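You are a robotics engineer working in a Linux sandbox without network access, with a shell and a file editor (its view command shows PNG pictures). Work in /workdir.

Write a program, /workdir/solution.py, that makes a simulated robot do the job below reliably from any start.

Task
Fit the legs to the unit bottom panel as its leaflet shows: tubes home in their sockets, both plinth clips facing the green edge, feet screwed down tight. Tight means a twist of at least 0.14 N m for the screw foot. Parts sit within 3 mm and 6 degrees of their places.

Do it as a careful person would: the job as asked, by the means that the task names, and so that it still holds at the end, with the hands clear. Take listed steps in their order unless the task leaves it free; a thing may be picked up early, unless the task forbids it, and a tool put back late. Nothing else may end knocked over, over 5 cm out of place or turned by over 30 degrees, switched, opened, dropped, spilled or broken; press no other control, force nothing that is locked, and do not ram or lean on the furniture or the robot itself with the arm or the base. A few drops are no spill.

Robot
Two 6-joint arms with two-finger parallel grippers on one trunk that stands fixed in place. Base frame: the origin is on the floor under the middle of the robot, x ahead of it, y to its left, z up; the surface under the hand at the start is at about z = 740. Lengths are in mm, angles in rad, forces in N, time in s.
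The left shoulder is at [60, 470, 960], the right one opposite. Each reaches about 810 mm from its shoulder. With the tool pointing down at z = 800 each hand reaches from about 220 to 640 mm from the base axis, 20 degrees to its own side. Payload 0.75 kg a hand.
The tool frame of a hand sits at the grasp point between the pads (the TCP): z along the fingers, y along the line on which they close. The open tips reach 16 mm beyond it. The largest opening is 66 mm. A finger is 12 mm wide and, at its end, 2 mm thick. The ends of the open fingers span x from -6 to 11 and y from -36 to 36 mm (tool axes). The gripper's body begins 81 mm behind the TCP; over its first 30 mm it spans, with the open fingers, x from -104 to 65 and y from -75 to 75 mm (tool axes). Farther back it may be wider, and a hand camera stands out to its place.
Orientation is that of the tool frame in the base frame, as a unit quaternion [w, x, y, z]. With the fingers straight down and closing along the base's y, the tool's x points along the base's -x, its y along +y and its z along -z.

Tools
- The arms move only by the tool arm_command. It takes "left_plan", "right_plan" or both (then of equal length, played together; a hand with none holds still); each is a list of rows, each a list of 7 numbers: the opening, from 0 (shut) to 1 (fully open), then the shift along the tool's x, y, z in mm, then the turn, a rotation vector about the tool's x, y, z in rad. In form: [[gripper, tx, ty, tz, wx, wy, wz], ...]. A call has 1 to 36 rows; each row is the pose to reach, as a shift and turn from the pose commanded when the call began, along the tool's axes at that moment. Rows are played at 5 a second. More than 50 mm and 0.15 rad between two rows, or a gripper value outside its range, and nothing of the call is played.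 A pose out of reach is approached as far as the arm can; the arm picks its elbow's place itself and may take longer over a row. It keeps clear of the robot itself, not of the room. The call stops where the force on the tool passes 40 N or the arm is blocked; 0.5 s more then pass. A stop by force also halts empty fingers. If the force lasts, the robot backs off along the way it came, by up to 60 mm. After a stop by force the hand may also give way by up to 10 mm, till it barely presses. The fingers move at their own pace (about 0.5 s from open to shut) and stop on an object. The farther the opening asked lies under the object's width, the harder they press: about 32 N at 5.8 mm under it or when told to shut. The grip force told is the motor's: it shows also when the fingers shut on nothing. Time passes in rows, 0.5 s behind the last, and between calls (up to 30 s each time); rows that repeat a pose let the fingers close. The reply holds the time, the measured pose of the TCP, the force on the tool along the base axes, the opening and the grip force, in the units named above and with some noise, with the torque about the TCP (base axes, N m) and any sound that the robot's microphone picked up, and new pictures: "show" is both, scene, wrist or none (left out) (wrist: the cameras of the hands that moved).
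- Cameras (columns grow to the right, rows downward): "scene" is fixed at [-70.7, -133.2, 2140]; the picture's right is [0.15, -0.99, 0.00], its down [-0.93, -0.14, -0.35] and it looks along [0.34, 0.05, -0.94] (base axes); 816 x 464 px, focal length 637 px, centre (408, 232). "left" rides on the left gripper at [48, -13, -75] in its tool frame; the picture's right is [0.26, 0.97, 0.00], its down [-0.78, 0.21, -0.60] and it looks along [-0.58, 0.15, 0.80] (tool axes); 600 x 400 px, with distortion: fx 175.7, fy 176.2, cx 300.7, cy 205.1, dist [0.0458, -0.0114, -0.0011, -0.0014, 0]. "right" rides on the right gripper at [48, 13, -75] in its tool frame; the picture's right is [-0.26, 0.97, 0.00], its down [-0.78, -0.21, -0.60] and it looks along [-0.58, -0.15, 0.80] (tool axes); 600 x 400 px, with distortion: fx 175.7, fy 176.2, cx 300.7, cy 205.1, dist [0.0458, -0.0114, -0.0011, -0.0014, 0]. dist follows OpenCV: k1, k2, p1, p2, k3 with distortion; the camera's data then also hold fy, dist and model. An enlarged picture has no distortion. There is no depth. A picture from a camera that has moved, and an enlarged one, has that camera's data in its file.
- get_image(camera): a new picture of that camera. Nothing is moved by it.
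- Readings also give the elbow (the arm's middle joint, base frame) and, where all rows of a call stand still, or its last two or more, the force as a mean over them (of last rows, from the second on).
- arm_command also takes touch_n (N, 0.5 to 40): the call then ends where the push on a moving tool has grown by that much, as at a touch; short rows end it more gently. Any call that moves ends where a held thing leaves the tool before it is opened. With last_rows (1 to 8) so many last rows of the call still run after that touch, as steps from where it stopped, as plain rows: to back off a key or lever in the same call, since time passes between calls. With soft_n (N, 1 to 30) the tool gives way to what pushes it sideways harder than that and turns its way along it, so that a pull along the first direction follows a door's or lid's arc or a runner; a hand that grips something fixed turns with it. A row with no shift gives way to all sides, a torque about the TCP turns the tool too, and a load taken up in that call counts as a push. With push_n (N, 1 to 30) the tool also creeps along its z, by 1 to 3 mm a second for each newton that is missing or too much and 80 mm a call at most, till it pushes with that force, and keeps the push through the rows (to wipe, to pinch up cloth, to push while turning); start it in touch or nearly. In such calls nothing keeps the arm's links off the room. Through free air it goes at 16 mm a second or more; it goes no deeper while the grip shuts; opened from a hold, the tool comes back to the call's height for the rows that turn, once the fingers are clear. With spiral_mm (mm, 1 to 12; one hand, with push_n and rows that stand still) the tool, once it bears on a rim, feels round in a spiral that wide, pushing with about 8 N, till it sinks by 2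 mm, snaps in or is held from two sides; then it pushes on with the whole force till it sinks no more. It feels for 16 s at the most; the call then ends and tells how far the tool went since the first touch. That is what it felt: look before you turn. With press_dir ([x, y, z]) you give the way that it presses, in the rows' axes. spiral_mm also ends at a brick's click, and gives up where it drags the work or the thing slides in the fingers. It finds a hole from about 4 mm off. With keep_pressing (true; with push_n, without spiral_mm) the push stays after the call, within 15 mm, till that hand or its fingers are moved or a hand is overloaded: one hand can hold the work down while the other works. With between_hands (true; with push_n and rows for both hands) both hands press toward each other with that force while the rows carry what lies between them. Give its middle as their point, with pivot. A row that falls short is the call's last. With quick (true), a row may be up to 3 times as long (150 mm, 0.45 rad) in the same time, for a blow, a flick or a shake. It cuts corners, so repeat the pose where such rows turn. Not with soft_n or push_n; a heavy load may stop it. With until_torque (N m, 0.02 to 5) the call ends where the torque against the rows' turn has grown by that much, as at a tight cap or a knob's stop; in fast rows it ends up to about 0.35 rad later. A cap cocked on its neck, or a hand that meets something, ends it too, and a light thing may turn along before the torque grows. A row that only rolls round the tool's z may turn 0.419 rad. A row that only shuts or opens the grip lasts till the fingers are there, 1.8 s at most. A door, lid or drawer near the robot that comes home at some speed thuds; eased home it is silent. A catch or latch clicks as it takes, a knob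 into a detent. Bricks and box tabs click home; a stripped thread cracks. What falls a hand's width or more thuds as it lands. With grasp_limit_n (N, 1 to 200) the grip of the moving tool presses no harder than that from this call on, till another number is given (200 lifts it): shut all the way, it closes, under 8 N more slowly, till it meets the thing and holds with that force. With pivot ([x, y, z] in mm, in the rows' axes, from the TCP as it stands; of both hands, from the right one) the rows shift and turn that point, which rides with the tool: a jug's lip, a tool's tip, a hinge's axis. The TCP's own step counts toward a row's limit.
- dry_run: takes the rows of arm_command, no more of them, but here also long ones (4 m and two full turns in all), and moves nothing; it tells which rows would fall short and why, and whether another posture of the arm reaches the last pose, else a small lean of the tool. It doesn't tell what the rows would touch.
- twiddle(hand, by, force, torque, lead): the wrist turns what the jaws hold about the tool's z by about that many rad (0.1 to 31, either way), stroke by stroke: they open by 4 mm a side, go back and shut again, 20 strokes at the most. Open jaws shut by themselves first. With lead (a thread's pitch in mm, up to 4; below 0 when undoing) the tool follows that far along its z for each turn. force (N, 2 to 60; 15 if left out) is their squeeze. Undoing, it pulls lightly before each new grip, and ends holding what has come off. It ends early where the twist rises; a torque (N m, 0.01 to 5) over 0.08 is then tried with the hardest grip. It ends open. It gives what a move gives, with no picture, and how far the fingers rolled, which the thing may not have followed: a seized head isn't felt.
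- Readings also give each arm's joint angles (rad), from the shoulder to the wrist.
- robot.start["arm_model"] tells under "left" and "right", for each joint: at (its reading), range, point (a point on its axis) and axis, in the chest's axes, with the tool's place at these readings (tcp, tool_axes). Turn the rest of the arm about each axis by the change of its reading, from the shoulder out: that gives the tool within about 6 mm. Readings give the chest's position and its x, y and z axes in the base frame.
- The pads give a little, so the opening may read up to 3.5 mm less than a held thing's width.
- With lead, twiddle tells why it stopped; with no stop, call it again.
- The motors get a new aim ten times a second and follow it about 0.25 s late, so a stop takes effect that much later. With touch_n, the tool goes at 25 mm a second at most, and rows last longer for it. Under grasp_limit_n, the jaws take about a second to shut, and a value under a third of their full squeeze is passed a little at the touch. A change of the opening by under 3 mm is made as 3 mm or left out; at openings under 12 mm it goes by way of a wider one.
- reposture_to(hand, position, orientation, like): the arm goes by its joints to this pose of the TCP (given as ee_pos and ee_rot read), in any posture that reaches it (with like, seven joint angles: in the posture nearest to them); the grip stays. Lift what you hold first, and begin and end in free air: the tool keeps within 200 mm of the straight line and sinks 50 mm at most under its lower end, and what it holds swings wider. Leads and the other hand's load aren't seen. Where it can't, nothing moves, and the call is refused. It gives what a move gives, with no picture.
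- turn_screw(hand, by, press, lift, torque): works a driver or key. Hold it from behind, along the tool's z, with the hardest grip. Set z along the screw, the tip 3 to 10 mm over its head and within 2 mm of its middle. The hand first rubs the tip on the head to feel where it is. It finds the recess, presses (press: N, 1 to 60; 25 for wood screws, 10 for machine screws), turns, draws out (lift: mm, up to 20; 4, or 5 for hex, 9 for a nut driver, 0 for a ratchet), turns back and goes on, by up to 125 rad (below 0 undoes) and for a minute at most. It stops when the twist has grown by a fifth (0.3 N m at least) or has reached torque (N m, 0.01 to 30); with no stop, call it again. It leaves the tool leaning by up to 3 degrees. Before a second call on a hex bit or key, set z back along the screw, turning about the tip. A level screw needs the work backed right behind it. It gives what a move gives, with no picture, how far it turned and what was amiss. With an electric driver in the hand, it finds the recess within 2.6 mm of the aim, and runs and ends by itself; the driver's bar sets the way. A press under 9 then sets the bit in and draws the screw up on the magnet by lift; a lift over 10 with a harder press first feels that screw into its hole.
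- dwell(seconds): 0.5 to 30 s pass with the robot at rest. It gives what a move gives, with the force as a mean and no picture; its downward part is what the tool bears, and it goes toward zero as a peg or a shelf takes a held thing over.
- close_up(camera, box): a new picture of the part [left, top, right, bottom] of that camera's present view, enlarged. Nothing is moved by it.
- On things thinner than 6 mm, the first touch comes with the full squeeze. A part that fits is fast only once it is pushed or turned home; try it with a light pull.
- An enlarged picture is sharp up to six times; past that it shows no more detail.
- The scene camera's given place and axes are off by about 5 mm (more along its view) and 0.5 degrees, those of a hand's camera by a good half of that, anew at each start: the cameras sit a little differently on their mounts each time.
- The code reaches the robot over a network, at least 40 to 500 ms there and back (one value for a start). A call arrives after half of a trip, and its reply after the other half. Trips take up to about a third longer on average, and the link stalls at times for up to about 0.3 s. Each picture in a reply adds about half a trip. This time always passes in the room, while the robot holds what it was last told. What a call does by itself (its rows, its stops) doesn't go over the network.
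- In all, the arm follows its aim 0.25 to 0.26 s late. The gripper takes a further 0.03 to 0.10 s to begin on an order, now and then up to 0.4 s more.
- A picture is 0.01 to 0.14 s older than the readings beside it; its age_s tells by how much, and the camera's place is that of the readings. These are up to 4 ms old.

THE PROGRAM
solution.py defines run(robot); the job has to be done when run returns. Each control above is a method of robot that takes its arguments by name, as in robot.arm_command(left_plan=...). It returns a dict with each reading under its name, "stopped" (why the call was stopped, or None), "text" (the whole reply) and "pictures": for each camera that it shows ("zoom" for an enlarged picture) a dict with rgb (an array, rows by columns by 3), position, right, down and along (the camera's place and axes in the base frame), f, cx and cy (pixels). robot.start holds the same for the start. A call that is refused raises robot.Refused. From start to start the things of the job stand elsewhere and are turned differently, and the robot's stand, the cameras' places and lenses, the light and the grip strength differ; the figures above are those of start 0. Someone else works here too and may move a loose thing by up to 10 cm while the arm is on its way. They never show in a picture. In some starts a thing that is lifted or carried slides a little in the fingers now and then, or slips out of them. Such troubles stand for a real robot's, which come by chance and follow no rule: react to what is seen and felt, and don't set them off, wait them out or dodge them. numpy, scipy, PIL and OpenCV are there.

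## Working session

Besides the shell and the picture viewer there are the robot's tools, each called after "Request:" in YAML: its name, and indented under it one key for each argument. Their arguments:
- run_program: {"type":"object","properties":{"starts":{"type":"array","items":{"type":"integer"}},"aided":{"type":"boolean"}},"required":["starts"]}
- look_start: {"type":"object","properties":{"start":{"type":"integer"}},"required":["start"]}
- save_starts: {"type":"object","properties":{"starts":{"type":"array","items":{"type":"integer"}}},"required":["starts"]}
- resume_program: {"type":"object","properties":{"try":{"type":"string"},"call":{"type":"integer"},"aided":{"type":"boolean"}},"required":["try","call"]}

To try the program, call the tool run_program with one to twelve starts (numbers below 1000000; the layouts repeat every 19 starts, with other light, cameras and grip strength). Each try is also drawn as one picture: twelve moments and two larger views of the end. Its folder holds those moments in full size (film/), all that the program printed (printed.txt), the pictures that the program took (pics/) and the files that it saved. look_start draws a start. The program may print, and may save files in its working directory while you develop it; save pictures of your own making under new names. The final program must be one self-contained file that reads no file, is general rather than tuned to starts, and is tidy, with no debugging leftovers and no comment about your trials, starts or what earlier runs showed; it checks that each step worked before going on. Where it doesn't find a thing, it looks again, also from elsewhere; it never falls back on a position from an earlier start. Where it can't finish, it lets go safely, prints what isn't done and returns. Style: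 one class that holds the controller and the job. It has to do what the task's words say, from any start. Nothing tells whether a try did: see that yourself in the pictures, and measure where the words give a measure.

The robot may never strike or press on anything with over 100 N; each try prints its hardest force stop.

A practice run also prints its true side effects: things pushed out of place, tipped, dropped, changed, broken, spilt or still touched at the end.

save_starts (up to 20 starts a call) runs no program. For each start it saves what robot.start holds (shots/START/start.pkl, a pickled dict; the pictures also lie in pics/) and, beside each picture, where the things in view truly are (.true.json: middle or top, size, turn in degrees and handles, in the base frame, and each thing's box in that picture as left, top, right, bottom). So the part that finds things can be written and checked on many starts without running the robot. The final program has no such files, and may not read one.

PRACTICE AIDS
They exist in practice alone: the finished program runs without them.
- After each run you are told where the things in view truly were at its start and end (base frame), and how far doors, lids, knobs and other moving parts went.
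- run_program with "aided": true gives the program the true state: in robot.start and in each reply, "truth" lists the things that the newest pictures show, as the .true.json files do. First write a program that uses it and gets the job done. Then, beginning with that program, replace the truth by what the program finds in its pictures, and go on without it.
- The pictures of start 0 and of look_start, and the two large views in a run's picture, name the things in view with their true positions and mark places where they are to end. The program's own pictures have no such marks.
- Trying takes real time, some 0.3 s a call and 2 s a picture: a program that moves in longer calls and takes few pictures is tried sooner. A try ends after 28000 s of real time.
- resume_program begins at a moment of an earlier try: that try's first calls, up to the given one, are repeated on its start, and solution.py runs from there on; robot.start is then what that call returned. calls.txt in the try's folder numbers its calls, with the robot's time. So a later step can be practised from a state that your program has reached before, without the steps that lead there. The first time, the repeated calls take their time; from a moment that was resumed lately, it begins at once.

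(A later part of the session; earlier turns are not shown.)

View /workdir/work/m0.png

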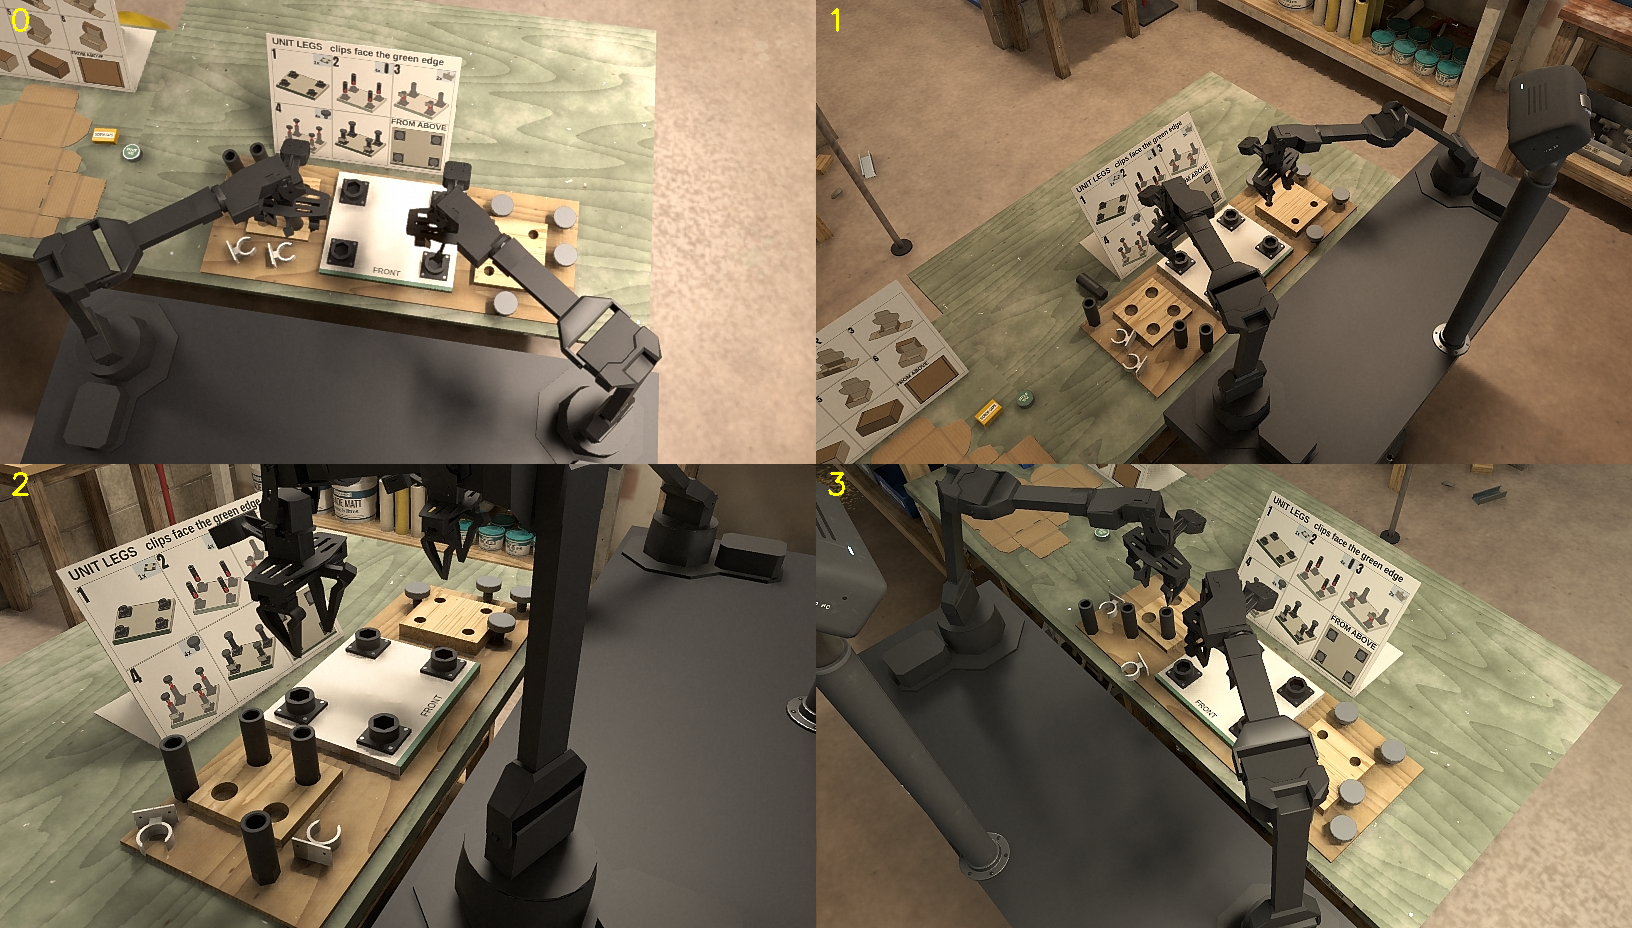

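View /workdir/work/m1.png

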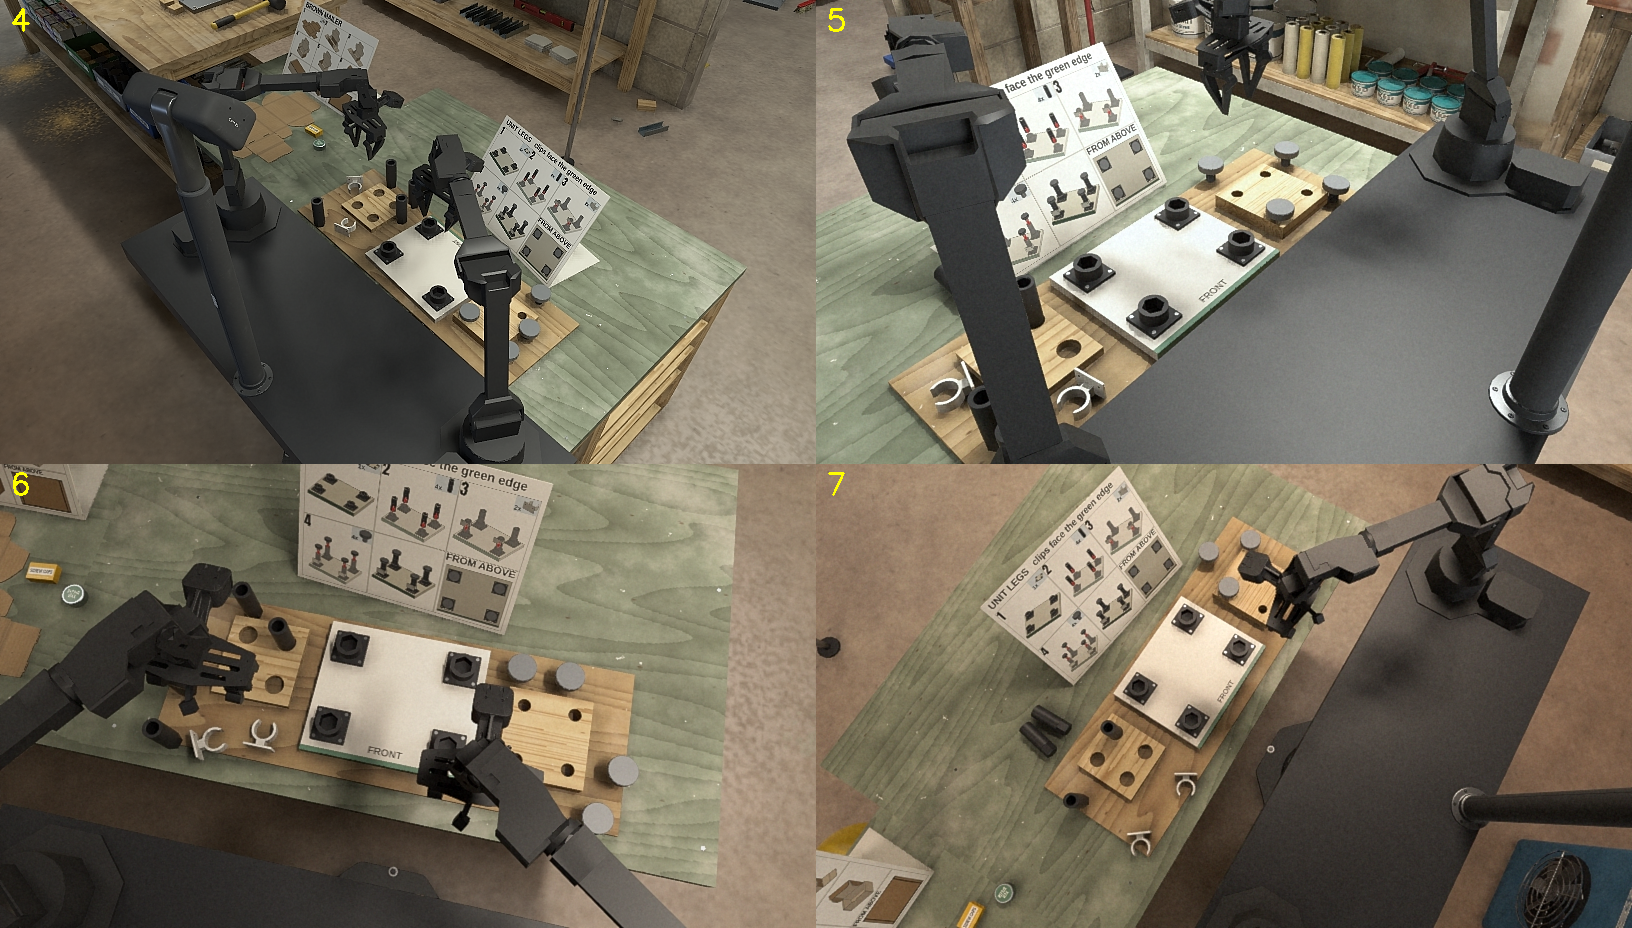

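View /workdir/work/m3.png

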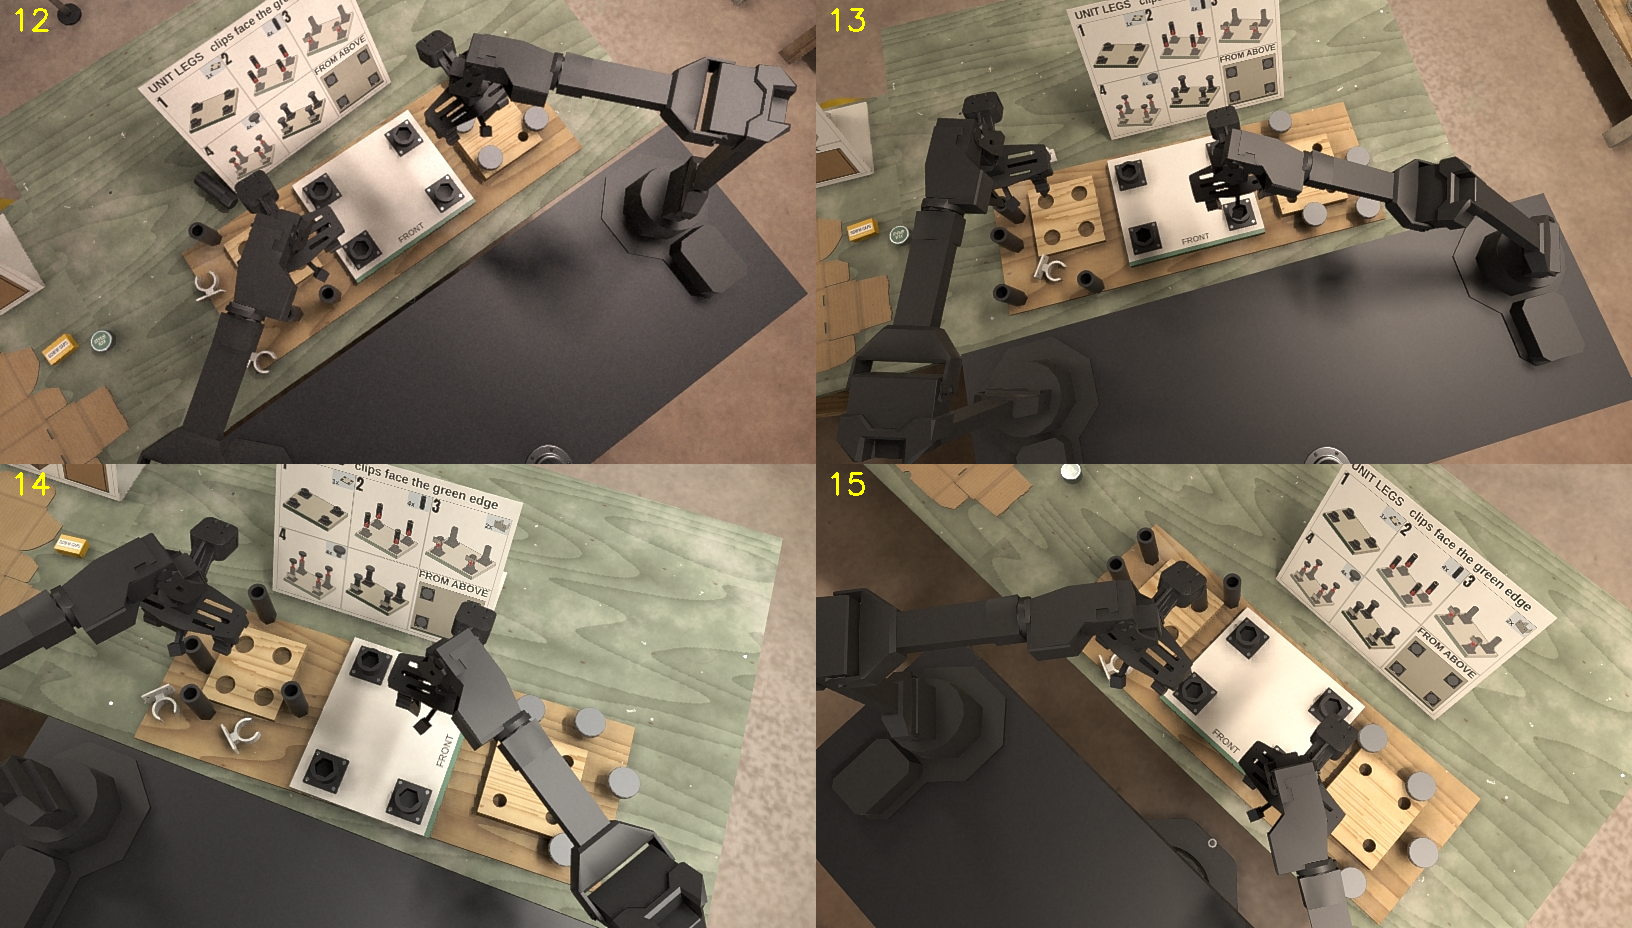

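```bash
cd /workdir; cat > solution.py <<'E'
import numpy as np
def run(robot):
    p=robot.start['pictures']['scene']
    print(robot.start.keys())
    if abs(p['position'][1]-875)<50:
        boxes=[[130,250,290,400],[120,330,200,400],[280,340,360,410],[230,330,300,430],[340,235,430,305],[470,100,540,190],[60,40,360,280]]
    else:
        boxes=[[265,30,465,175],[270,50,335,105],[330,55,395,115],[390,60,460,125],[270,100,335,160],[330,105,395,170],[385,115,455,175],[220,230,300,275]]
    for b in boxes:
        r=robot.close_up(camera='scene',box=b)
        print(r['text']); print({k:(v.shape if k=='rgb' else v) for k,v in r['pictures']['zoom'].items()})
E
```

```text
(no output)
```

Request:
run_program:
  starts: [0,2]
  aided: true

```text
start 0: the program ran to its end; ended at 1 s after 8 calls; force stops 0; side effects: none; picture: runs/003_start0/film.png
truly, at the start (base frame, mm): unit bottom panel middle [425.0, -23.0, 773.0], turned -90.0 degrees; leg tube middle [542.0, 307.0, 797.0], turned 64.0 degrees; leg tube middle [405.0, 202.0, 797.0], turned -90.0 degrees; leg tube middle [409.0, 335.0, 797.0], turned -166.0 degrees; leg tube middle [515.0, 364.0, 797.0], turned 95.0 degrees; plinth clip middle [330.0, 310.0, 765.0], turned -143.0 degrees; plinth clip middle [332.0, 218.0, 765.0], turned -155.0 degrees; screw foot middle [285.0, -290.0, 771.0], turned 4.0 degrees; screw foot middle [415.0, -410.0, 771.0], turned -111.0 degrees; screw foot middle [512.0, -260.0, 771.0], turned 7.0 degrees; screw foot middle [504.0, -403.0, 771.0], turned 79.0 degrees; unit legs kit board middle [415.0, -23.0, 758.0], turned -90.0 degrees; unit legs leaflet middle [682.0, 87.0, 873.0], turned -90.0 degrees
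truly, at the end (base frame, mm): unit bottom panel middle [425.0, -23.0, 773.0], turned -90.0 degrees; leg tube middle [542.0, 307.0, 797.0], turned 64.0 degrees; leg tube middle [405.0, 202.0, 797.0], turned -90.0 degrees; leg tube middle [409.0, 335.0, 797.0], turned -166.0 degrees; leg tube middle [515.0, 364.0, 797.0], turned 95.0 degrees; plinth clip middle [330.0, 310.0, 765.0], turned -143.0 degrees; plinth clip middle [332.0, 218.0, 765.0], turned -155.0 degrees; screw foot middle [285.0, -290.0, 771.0], turned 4.0 degrees; screw foot middle [415.0, -410.0, 771.0], turned -111.0 degrees; screw foot middle [512.0, -260.0, 771.0], turned 7.0 degrees; screw foot middle [504.0, -403.0, 771.0], turned 79.0 degrees; unit legs kit board middle [415.0, -23.0, 758.0], turned -90.0 degrees; unit legs leaflet middle [682.0, 87.0, 873.0], turned -90.0 degrees
', 'chest position', 'chest axes', 'truth', 'pictures', 'arm_model'])
3.20 times; it has an f, cx and cy of its own
{'position': array([ -70.7, -133.2, 2140. ]), 'right': array([ 0.1484, -0.9889,  0.    ]), 'down': array([-0.9277, -0.1392, -0.3465]), 'along': array([ 0.3427,  0.0514, -0.938 ]), 'f': 2039.7, 'cx': 545.6, 'cy': 646.4, 'age_s': 0.119, 'rgb': (464, 816, 3)}
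8.44 times; it has an f, cx and cy of its own
{'position': array([ -70.7, -133.2, 2140. ]), 'right': array([ 0.1484, -0.9889,  0.    ]), 'down': array([-0.9277, -0.1392, -0.3465]), 'along': array([ 0.3427,  0.0514, -0.938 ]), 'f': 5377.5, 'cx': 1298.0, 'cy': 1535.4, 'age_s': 0.125, 'rgb': (464, 816, 3)}
7.73 times; it has an f, cx and cy of its own
{'position': array([ -70.7, -133.2, 2140. ]), 'right': array([ 0.1484, -0.9889,  0.    ]), 'down': array([-0.9277, -0.1392, -0.3465]), 'along': array([ 0.3427,  0.0514, -0.938 ]), 'f': 4929.3, 'cx': 759.9, 'cy': 1368.8, 'age_s': 0.111, 'rgb': (464, 816, 3)}
7.14 times; it has an f, cx and cy of its own
{'position': array([ -70.7, -133.2, 2140. ]), 'right': array([ 0.1484, -0.9889,  0.    ]), 'down': array([-0.9277, -0.1392, -0.3465]), 'along': array([ 0.3427,  0.0514, -0.938 ]), 'f': 4550.2, 'cx': 286.6, 'cy': 1227.8, 'age_s': 0.108, 'rgb': (464, 816, 3)}
7.73 times; it has an f, cx and cy of its own
{'position': array([ -70.7, -133.2, 2140. ]), 'right': array([ 0.1484, -0.9889,  0.    ]), 'down': array([-0.9277, -0.1392, -0.3465]), 'along': array([ 0.3427,  0.0514, -0.938 ]), 'f': 4929.3, 'cx': 1223.9, 'cy': 1020.8, 'age_s': 0.138, 'rgb': (464, 816, 3)}
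7.14 times; it has an f, cx and cy of its own
{'position': array([ -70.7, -133.2, 2140. ]), 'right': array([ 0.1484, -0.9889,  0.    ]), 'down': array([-0.9277, -0.1392, -0.3465]), 'along': array([ 0.3427,  0.0514, -0.938 ]), 'f': 4550.2, 'cx': 732.8, 'cy': 906.6, 'age_s': 0.111, 'rgb': (464, 816, 3)}
7.73 times; it has an f, cx and cy of its own
{'position': array([ -70.7, -133.2, 2140. ]), 'right': array([ 0.1484, -0.9889,  0.    ]), 'down': array([-0.9277, -0.1392, -0.3465]), 'along': array([ 0.3427,  0.0514, -0.938 ]), 'f': 4929.3, 'cx': 315.2, 'cy': 904.8, 'age_s': 0.13, 'rgb': (464, 816, 3)}
10.20 times; it has an f, cx and cy of its own
{'position': array([ -70.7, -133.2, 2140. ]), 'right': array([ 0.1484, -0.9889,  0.    ]), 'down': array([-0.9277, -0.1392, -0.3465]), 'along': array([ 0.3427,  0.0514, -0.938 ]), 'f': 6501.6, 'cx': 1917.6, 'cy': 22.9, 'age_s': 0.117, 'rgb': (464, 816, 3)}

start 2: the program ran to its end; ended at 3 s after 7 calls; force stops 0; side effects: none; picture: runs/003_start2/film.png
truly, at the start (base frame, mm): unit bottom panel middle [423.0, 142.0, 773.0], turned -90.0 degrees; leg tube middle [357.0, 519.0, 797.0], turned -168.0 degrees; leg tube middle [402.0, 366.0, 797.0], turned -90.0 degrees; leg tube middle [540.0, 460.0, 797.0], turned -37.0 degrees; leg tube middle [487.0, 367.0, 797.0], turned -90.0 degrees; plinth clip middle [519.0, 537.0, 765.0], turned 42.0 degrees; plinth clip middle [324.0, 451.0, 765.0], turned -171.0 degrees; screw foot middle [389.0, -269.0, 771.0], turned 9.0 degrees; screw foot middle [309.0, -129.0, 772.0], turned -63.0 degrees; screw foot middle [507.0, -175.0, 771.0], turned 112.0 degrees; screw foot middle [310.0, -257.0, 771.0], turned 103.0 degrees; unit legs kit board middle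 [414.0, 142.0, 758.0], turned -90.0 degrees; unit legs leaflet middle [702.0, 185.0, 873.0], turned -96.0 degrees
truly, at the end (base frame, mm): unit bottom panel middle [423.0, 142.0, 773.0], turned -90.0 degrees; leg tube middle [357.0, 519.0, 797.0], turned -168.0 degrees; leg tube middle [402.0, 366.0, 797.0], turned -90.0 degrees; leg tube middle [540.0, 460.0, 797.0], turned -37.0 degrees; leg tube middle [487.0, 367.0, 797.0], turned -90.0 degrees; plinth clip middle [519.0, 537.0, 765.0], turned 42.0 degrees; plinth clip middle [324.0, 451.0, 765.0], turned -171.0 degrees; screw foot middle [389.0, -269.0, 771.0], turned 9.0 degrees; screw foot middle [309.0, -129.0, 772.0], turned -63.0 degrees; screw foot middle [507.0, -175.0, 771.0], turned 112.0 degrees; screw foot middle [310.0, -257.0, 771.0], turned 103.0 degrees; unit legs kit board middle [414.0, 142.0, 758.0], turned -90.0 degrees; unit legs leaflet middle [702.0, 185.0, 873.0], turned -96.0 degrees
pped', 'text', 'time_s', 'left_ee_pos', 'left_ee_rot', 'left_force', 'left_wrist_torque', 'left_opening', 'left_finger_force', 'left_joint angles', 'left_elbow', 'right_ee_pos', 'right_ee_rot', 'right_force', 'right_wrist_torque', 'right_opening', 'right_finger_force', 'right_joint angles', 'right_elbow', 'chest position', 'chest axes', 'truth', 'pictures', 'arm_model'])
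3.09 times; it has an f, cx and cy of its own
{'position': array([ -25.2,  875. , 1375.1]), 'right': array([-0.8828, -0.4697,  0.    ]), 'down': array([-0.2752,  0.5172, -0.8104]), 'along': array([ 0.3807, -0.7154, -0.5859]), 'f': 1971.7, 'cx': 1020.5, 'cy': -55.7, 'age_s': 0.132, 'rgb': (464, 816, 3)}
6.63 times; it has an f, cx and cy of its own
{'position': array([ -25.2,  875. , 1375.1]), 'right': array([-0.8828, -0.4697,  0.    ]), 'down': array([-0.2752,  0.5172, -0.8104]), 'along': array([ 0.3807, -0.7154, -0.5859]), 'f': 4225.1, 'cx': 2051.9, 'cy': -649.6, 'age_s': 0.108, 'rgb': (464, 816, 3)}
6.63 times; it has an f, cx and cy of its own
{'position': array([ -25.2,  875. , 1375.1]), 'right': array([-0.8828, -0.4697,  0.    ]), 'down': array([-0.2752,  0.5172, -0.8104]), 'along': array([ 0.3807, -0.7154, -0.5859]), 'f': 4225.1, 'cx': 991.3, 'cy': -715.9, 'age_s': 0.113, 'rgb': (464, 816, 3)}
4.64 times; it has an f, cx and cy of its own
{'position': array([ -25.2,  875. , 1375.1]), 'right': array([-0.8828, -0.4697,  0.    ]), 'down': array([-0.2752,  0.5172, -0.8104]), 'along': array([ 0.3807, -0.7154, -0.5859]), 'f': 2957.6, 'cx': 1071.5, 'cy': -454.7, 'age_s': 0.105, 'rgb': (464, 816, 3)}
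6.63 times; it has an f, cx and cy of its own
{'position': array([ -25.2,  875. , 1375.1]), 'right': array([-0.8828, -0.4697,  0.    ]), 'down': array([-0.2752,  0.5172, -0.8104]), 'along': array([ 0.3807, -0.7154, -0.5859]), 'f': 4225.1, 'cx': 560.5, 'cy': -19.9, 'age_s': 0.114, 'rgb': (464, 816, 3)}
5.16 times; it has an f, cx and cy of its own
{'position': array([ -25.2,  875. , 1375.1]), 'right': array([-0.8828, -0.4697,  0.    ]), 'down': array([-0.2752,  0.5172, -0.8104]), 'along': array([ 0.3807, -0.7154, -0.5859]), 'f': 3286.2, 'cx': -92.1, 'cy': 680.5, 'age_s': 0.11, 'rgb': (464, 816, 3)}
1.93 times; it has an f, cx and cy of its own
{'position': array([ -25.2,  875. , 1375.1]), 'right': array([-0.8828, -0.4697,  0.    ]), 'down': array([-0.2752,  0.5172, -0.8104]), 'along': array([ 0.3807, -0.7154, -0.5859]), 'f': 1232.3, 'cx': 788.8, 'cy': 371.2, 'age_s': 0.129, 'rgb': (464, 816, 3)}
```

```bash
cd /workdir; ls runs/003_start0 runs/003_start0/*/; cat > work/mont.py <<'E'
import sys, cv2, numpy as np
out=sys.argv[1]; cols=int(sys.argv[2]); sc=float(sys.argv[3]); fs=sys.argv[4:]
ims=[cv2.imread(f) for f in fs]
ims=[cv2.resize(i,None,fx=sc,fy=sc,interpolation=cv2.INTER_AREA if sc<1 else cv2.INTER_CUBIC) for i in ims]
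h=max(i.shape[0] for i in ims); w=max(i.shape[1] for i in ims)
rows=(len(ims)+cols-1)//cols
M=np.zeros((rows*h,cols*w,3),np.uint8)
for k,(i,f) in enumerate(zip(ims,fs)):
    y,x=divmod(k,cols); M[y*h:y*h+i.shape[0],x*w:x*w+i.shape[1]]=i
    cv2.putText(M,f.split('/')[-1][:-4],(x*w+4,y*h+14),0,0.5,(0,255,255),1)
cv2.imwrite(out,M)
E
python3 work/mont.py work/a.png 2 1 runs/003_start0/pics/00[2-7]*zoom*.png; python3 work/mont.py work/b.png 2 1 runs/003_start2/pics/00[1-6]*zoom*.png
```

```text
runs/003_start0:
calls.txt
film
film.png
pics
printed.txt
solution.py

runs/003_start0/film/:
00_0s.png
01_0s.png
02_0s.png
03_0s.png
04_0s.png
05_0s.png
06_1s.png
07_1s.png
08_1s.png
09_1s.png
10_1s.png
11_1s.png

runs/003_start0/pics/:
000_left.json
000_left.png
000_right.json
000_right.png
000_scene.json
000_scene.png
001_zoom.json
001_zoom.png
002_zoom.json
002_zoom.png
003_zoom.json
003_zoom.png
004_zoom.json
004_zoom.png
005_zoom.json
005_zoom.png
006_zoom.json
006_zoom.png
007_zoom.json
007_zoom.png
008_zoom.json
008_zoom.png
```

View /workdir/work/a.png

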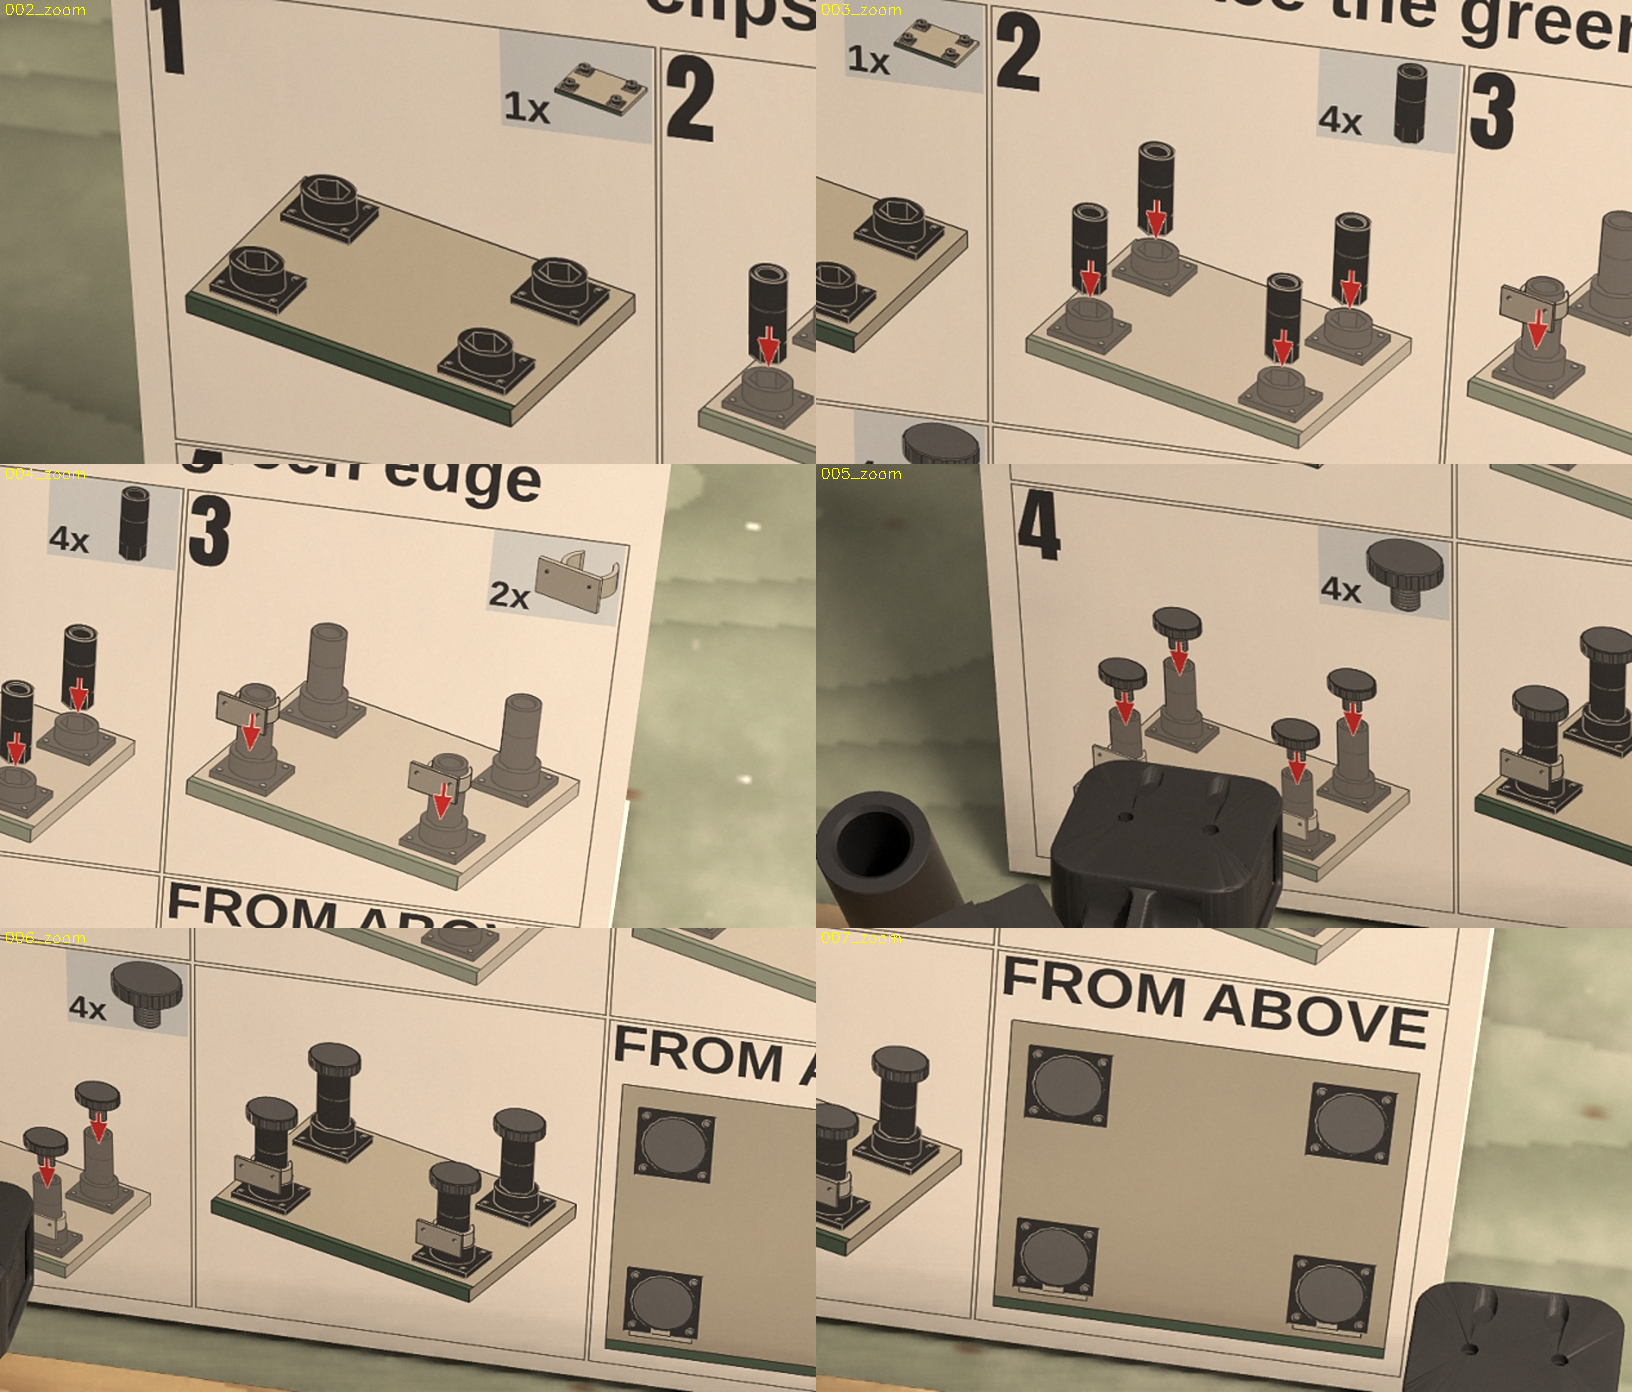

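View /workdir/work/b.png

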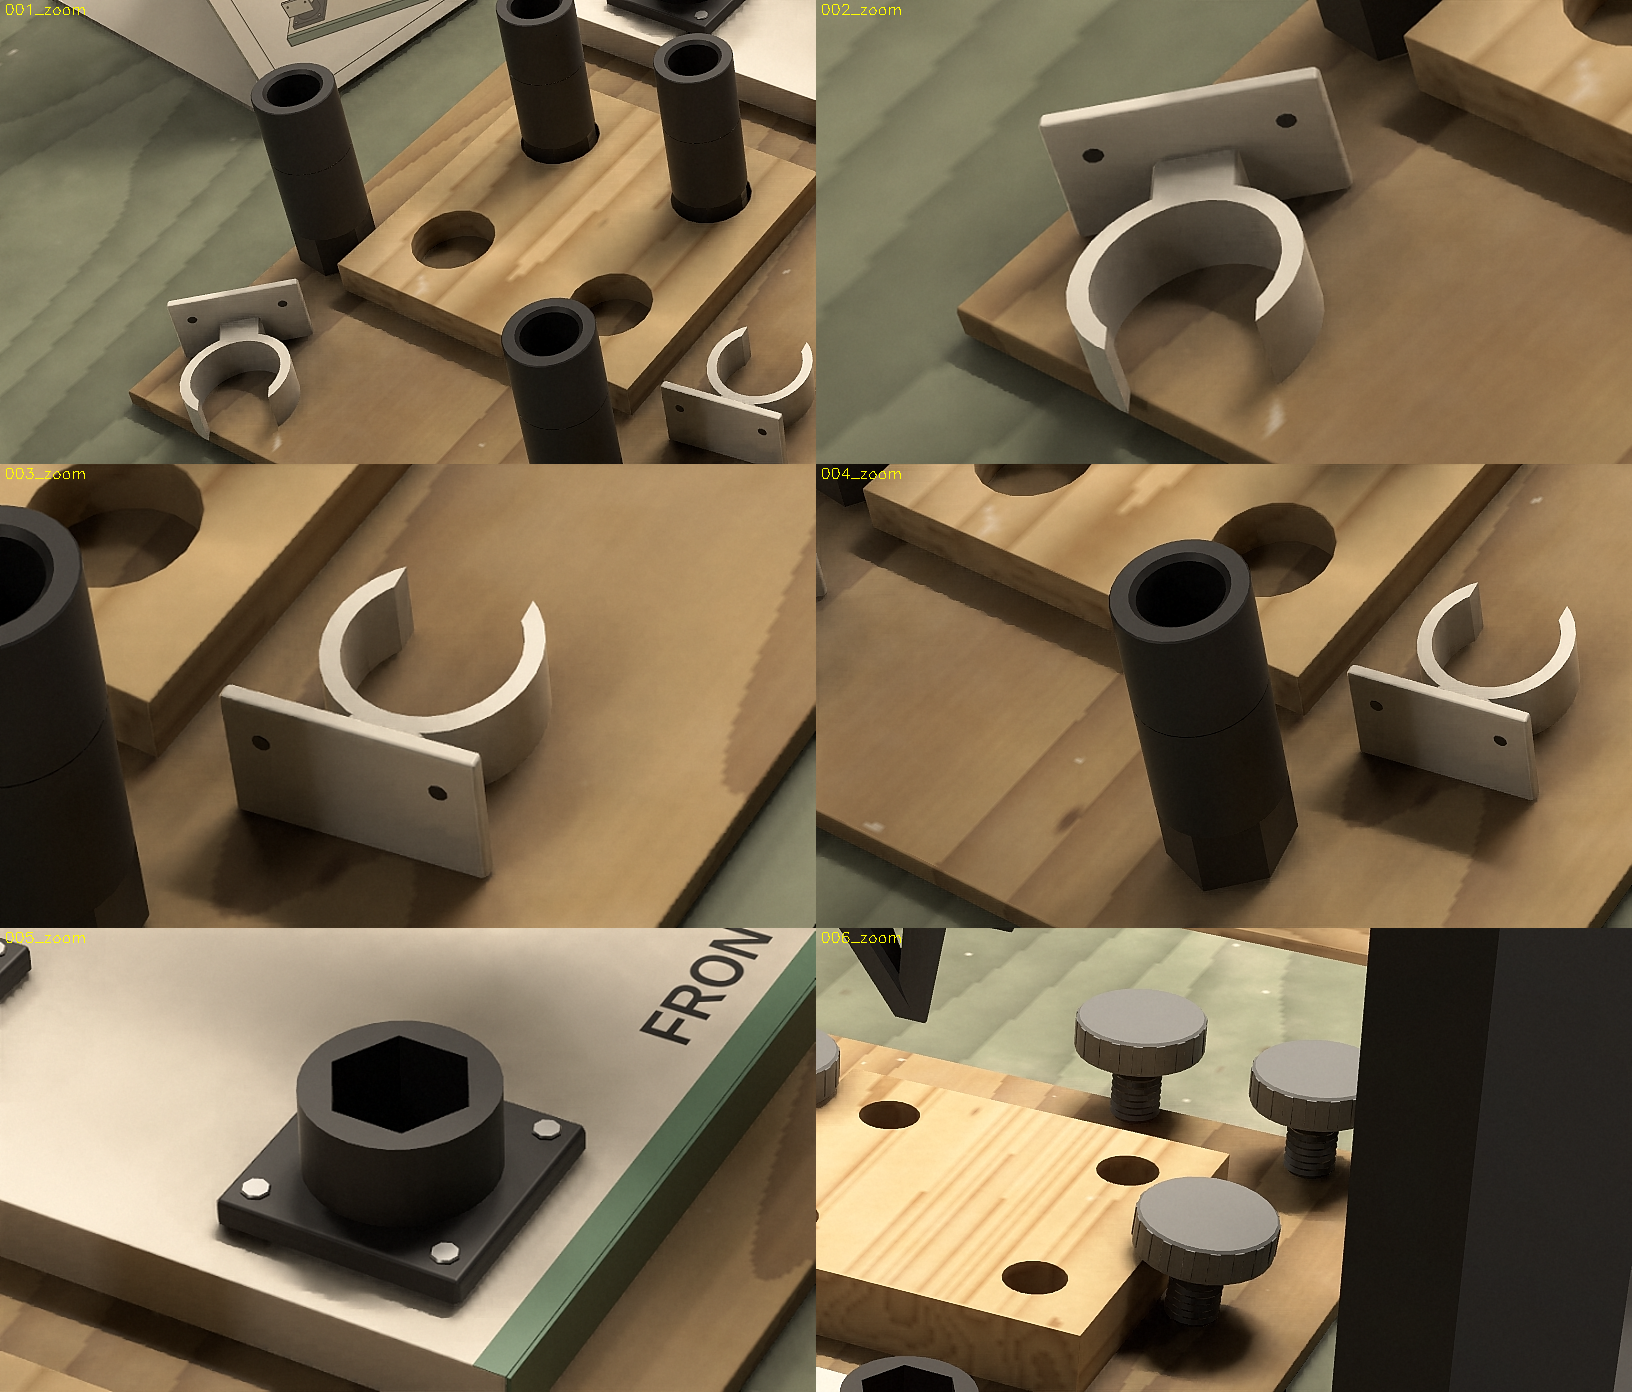

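```bash
cd /workdir
cat > work/base.py <<'E'
import numpy as np, cv2, pickle, time
from scipy.spatial.transform import Rotation as Rot

def pose(R, p):
    T = np.eye(4); T[:3, :3] = R; T[:3, 3] = p
    return T
def inv(T):
    return pose(T[:3, :3].T, -T[:3, :3].T @ T[:3, 3])
def rot(v):
    return Rot.from_rotvec(v).as_matrix()
def rotvec(R):
    return Rot.from_matrix(R).as_rotvec()
def attitude(heading, tilt):
    c, s, ct, st = np.cos(heading), np.sin(heading), np.cos(tilt), np.sin(tilt)
    return np.array([[-ct * c, -s, st * c], [-ct * s, c, st * s], [-st, 0, -ct]])
def read_pose(r, h):
    w, x, y, z = r[h + '_ee_rot']
    return pose(Rot.from_quat([x, y, z, w]).as_matrix(), r[h + '_ee_pos'])
def cam_pose(p):
    R = np.array([p['right'], p['down'], p['along']], float).T
    u, _, vt = np.linalg.svd(R)
    return pose(u @ vt, p['position'])
class Rec:
    def __init__(s, robot):
        s.r = robot; s.start = robot.start; s.Refused = robot.Refused; s.log = [('start', {}, robot.start)]
    def __getattr__(s, n):
        f = getattr(s.r, n)
        def g(**k):
            t = time.time(); r = f(**k); r['wall'] = time.time() - t; s.log.append((n, k, r)); return r
        return g
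    def save(s):
        pickle.dump(s.log, open('log.pkl', 'wb'))
E
cat > work/e1.py <<'E'
D=np.radians
def run(robot):
    rb=Rec(robot)
    try: main(rb)
    finally: rb.save()
def main(rb):
    last=rb.start
    cmd={h:read_pose(last,h) for h in('left','right')}
    def go(h,T,g=1.0,show=None,speed=30):
        nonlocal last
        d=inv(cmd[h])@T; v=rotvec(d[:3,:3]); t=d[:3,3]
        n=int(max(1,np.ceil(np.linalg.norm(t)/speed),np.ceil(np.linalg.norm(v)/0.12)))
        rows=[[g,*(t*(k+1)/n),*(v*(k+1)/n)] for k in range(n)]
        rows+=[rows[-1]]*2
        kw={h+'_plan':[[float(x) for x in r] for r in rows]}
        if show: kw['show']=show
        last=rb.arm_command(**kw); cmd[h]=T
        M=read_pose(last,h)
        print(h,'err',np.round(M[:3,3]-T[:3,3],1),np.round(np.degrees(rotvec(M[:3,:3]@T[:3,:3].T)),2),'F',last[h+'_force'],last[h+'_wrist_torque'],last['stopped'],round(last['wall'],1),last['time_s'])
    P=[t for t in rb.start['truth'] if t['name']=='unit bottom panel'][0]['centre']
    park={'left':pose(attitude(0,0),[300,480,1020]),'right':pose(attitude(0,0),[300,-480,1020])}
    go('right',park['right']); go('left',park['left'],show='scene')
    print(last['text'])
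    for h,sg in(('left',1),('right',-1)):
        for dx,dy,z,hd,t in [(-40,120,960,-45,0),(-40,120,900,-90,0),(-60,100,900,0,0),(-60,60,900,-45,20),(-40,60,900,-80,30),(-60,60,900,-10,30),(0,0,900,-45,40),(-80,150,1000,-60,-10),(-100,200,950,-70,0),(-130,80,880,-20,10)]:
            go(h,pose(attitude(D(hd*sg),D(t)),[P[0]+dx,P[1]+sg*dy,z]),show='wrist')
        go(h,park[h])
    print(last['text'])
    r=rb.dry_run(left_plan=[[1,0,0,900,0,0,0]]); print(r['text'], r.keys())
E
cat work/base.py work/e1.py > solution.py
```

```text
(no output)
```

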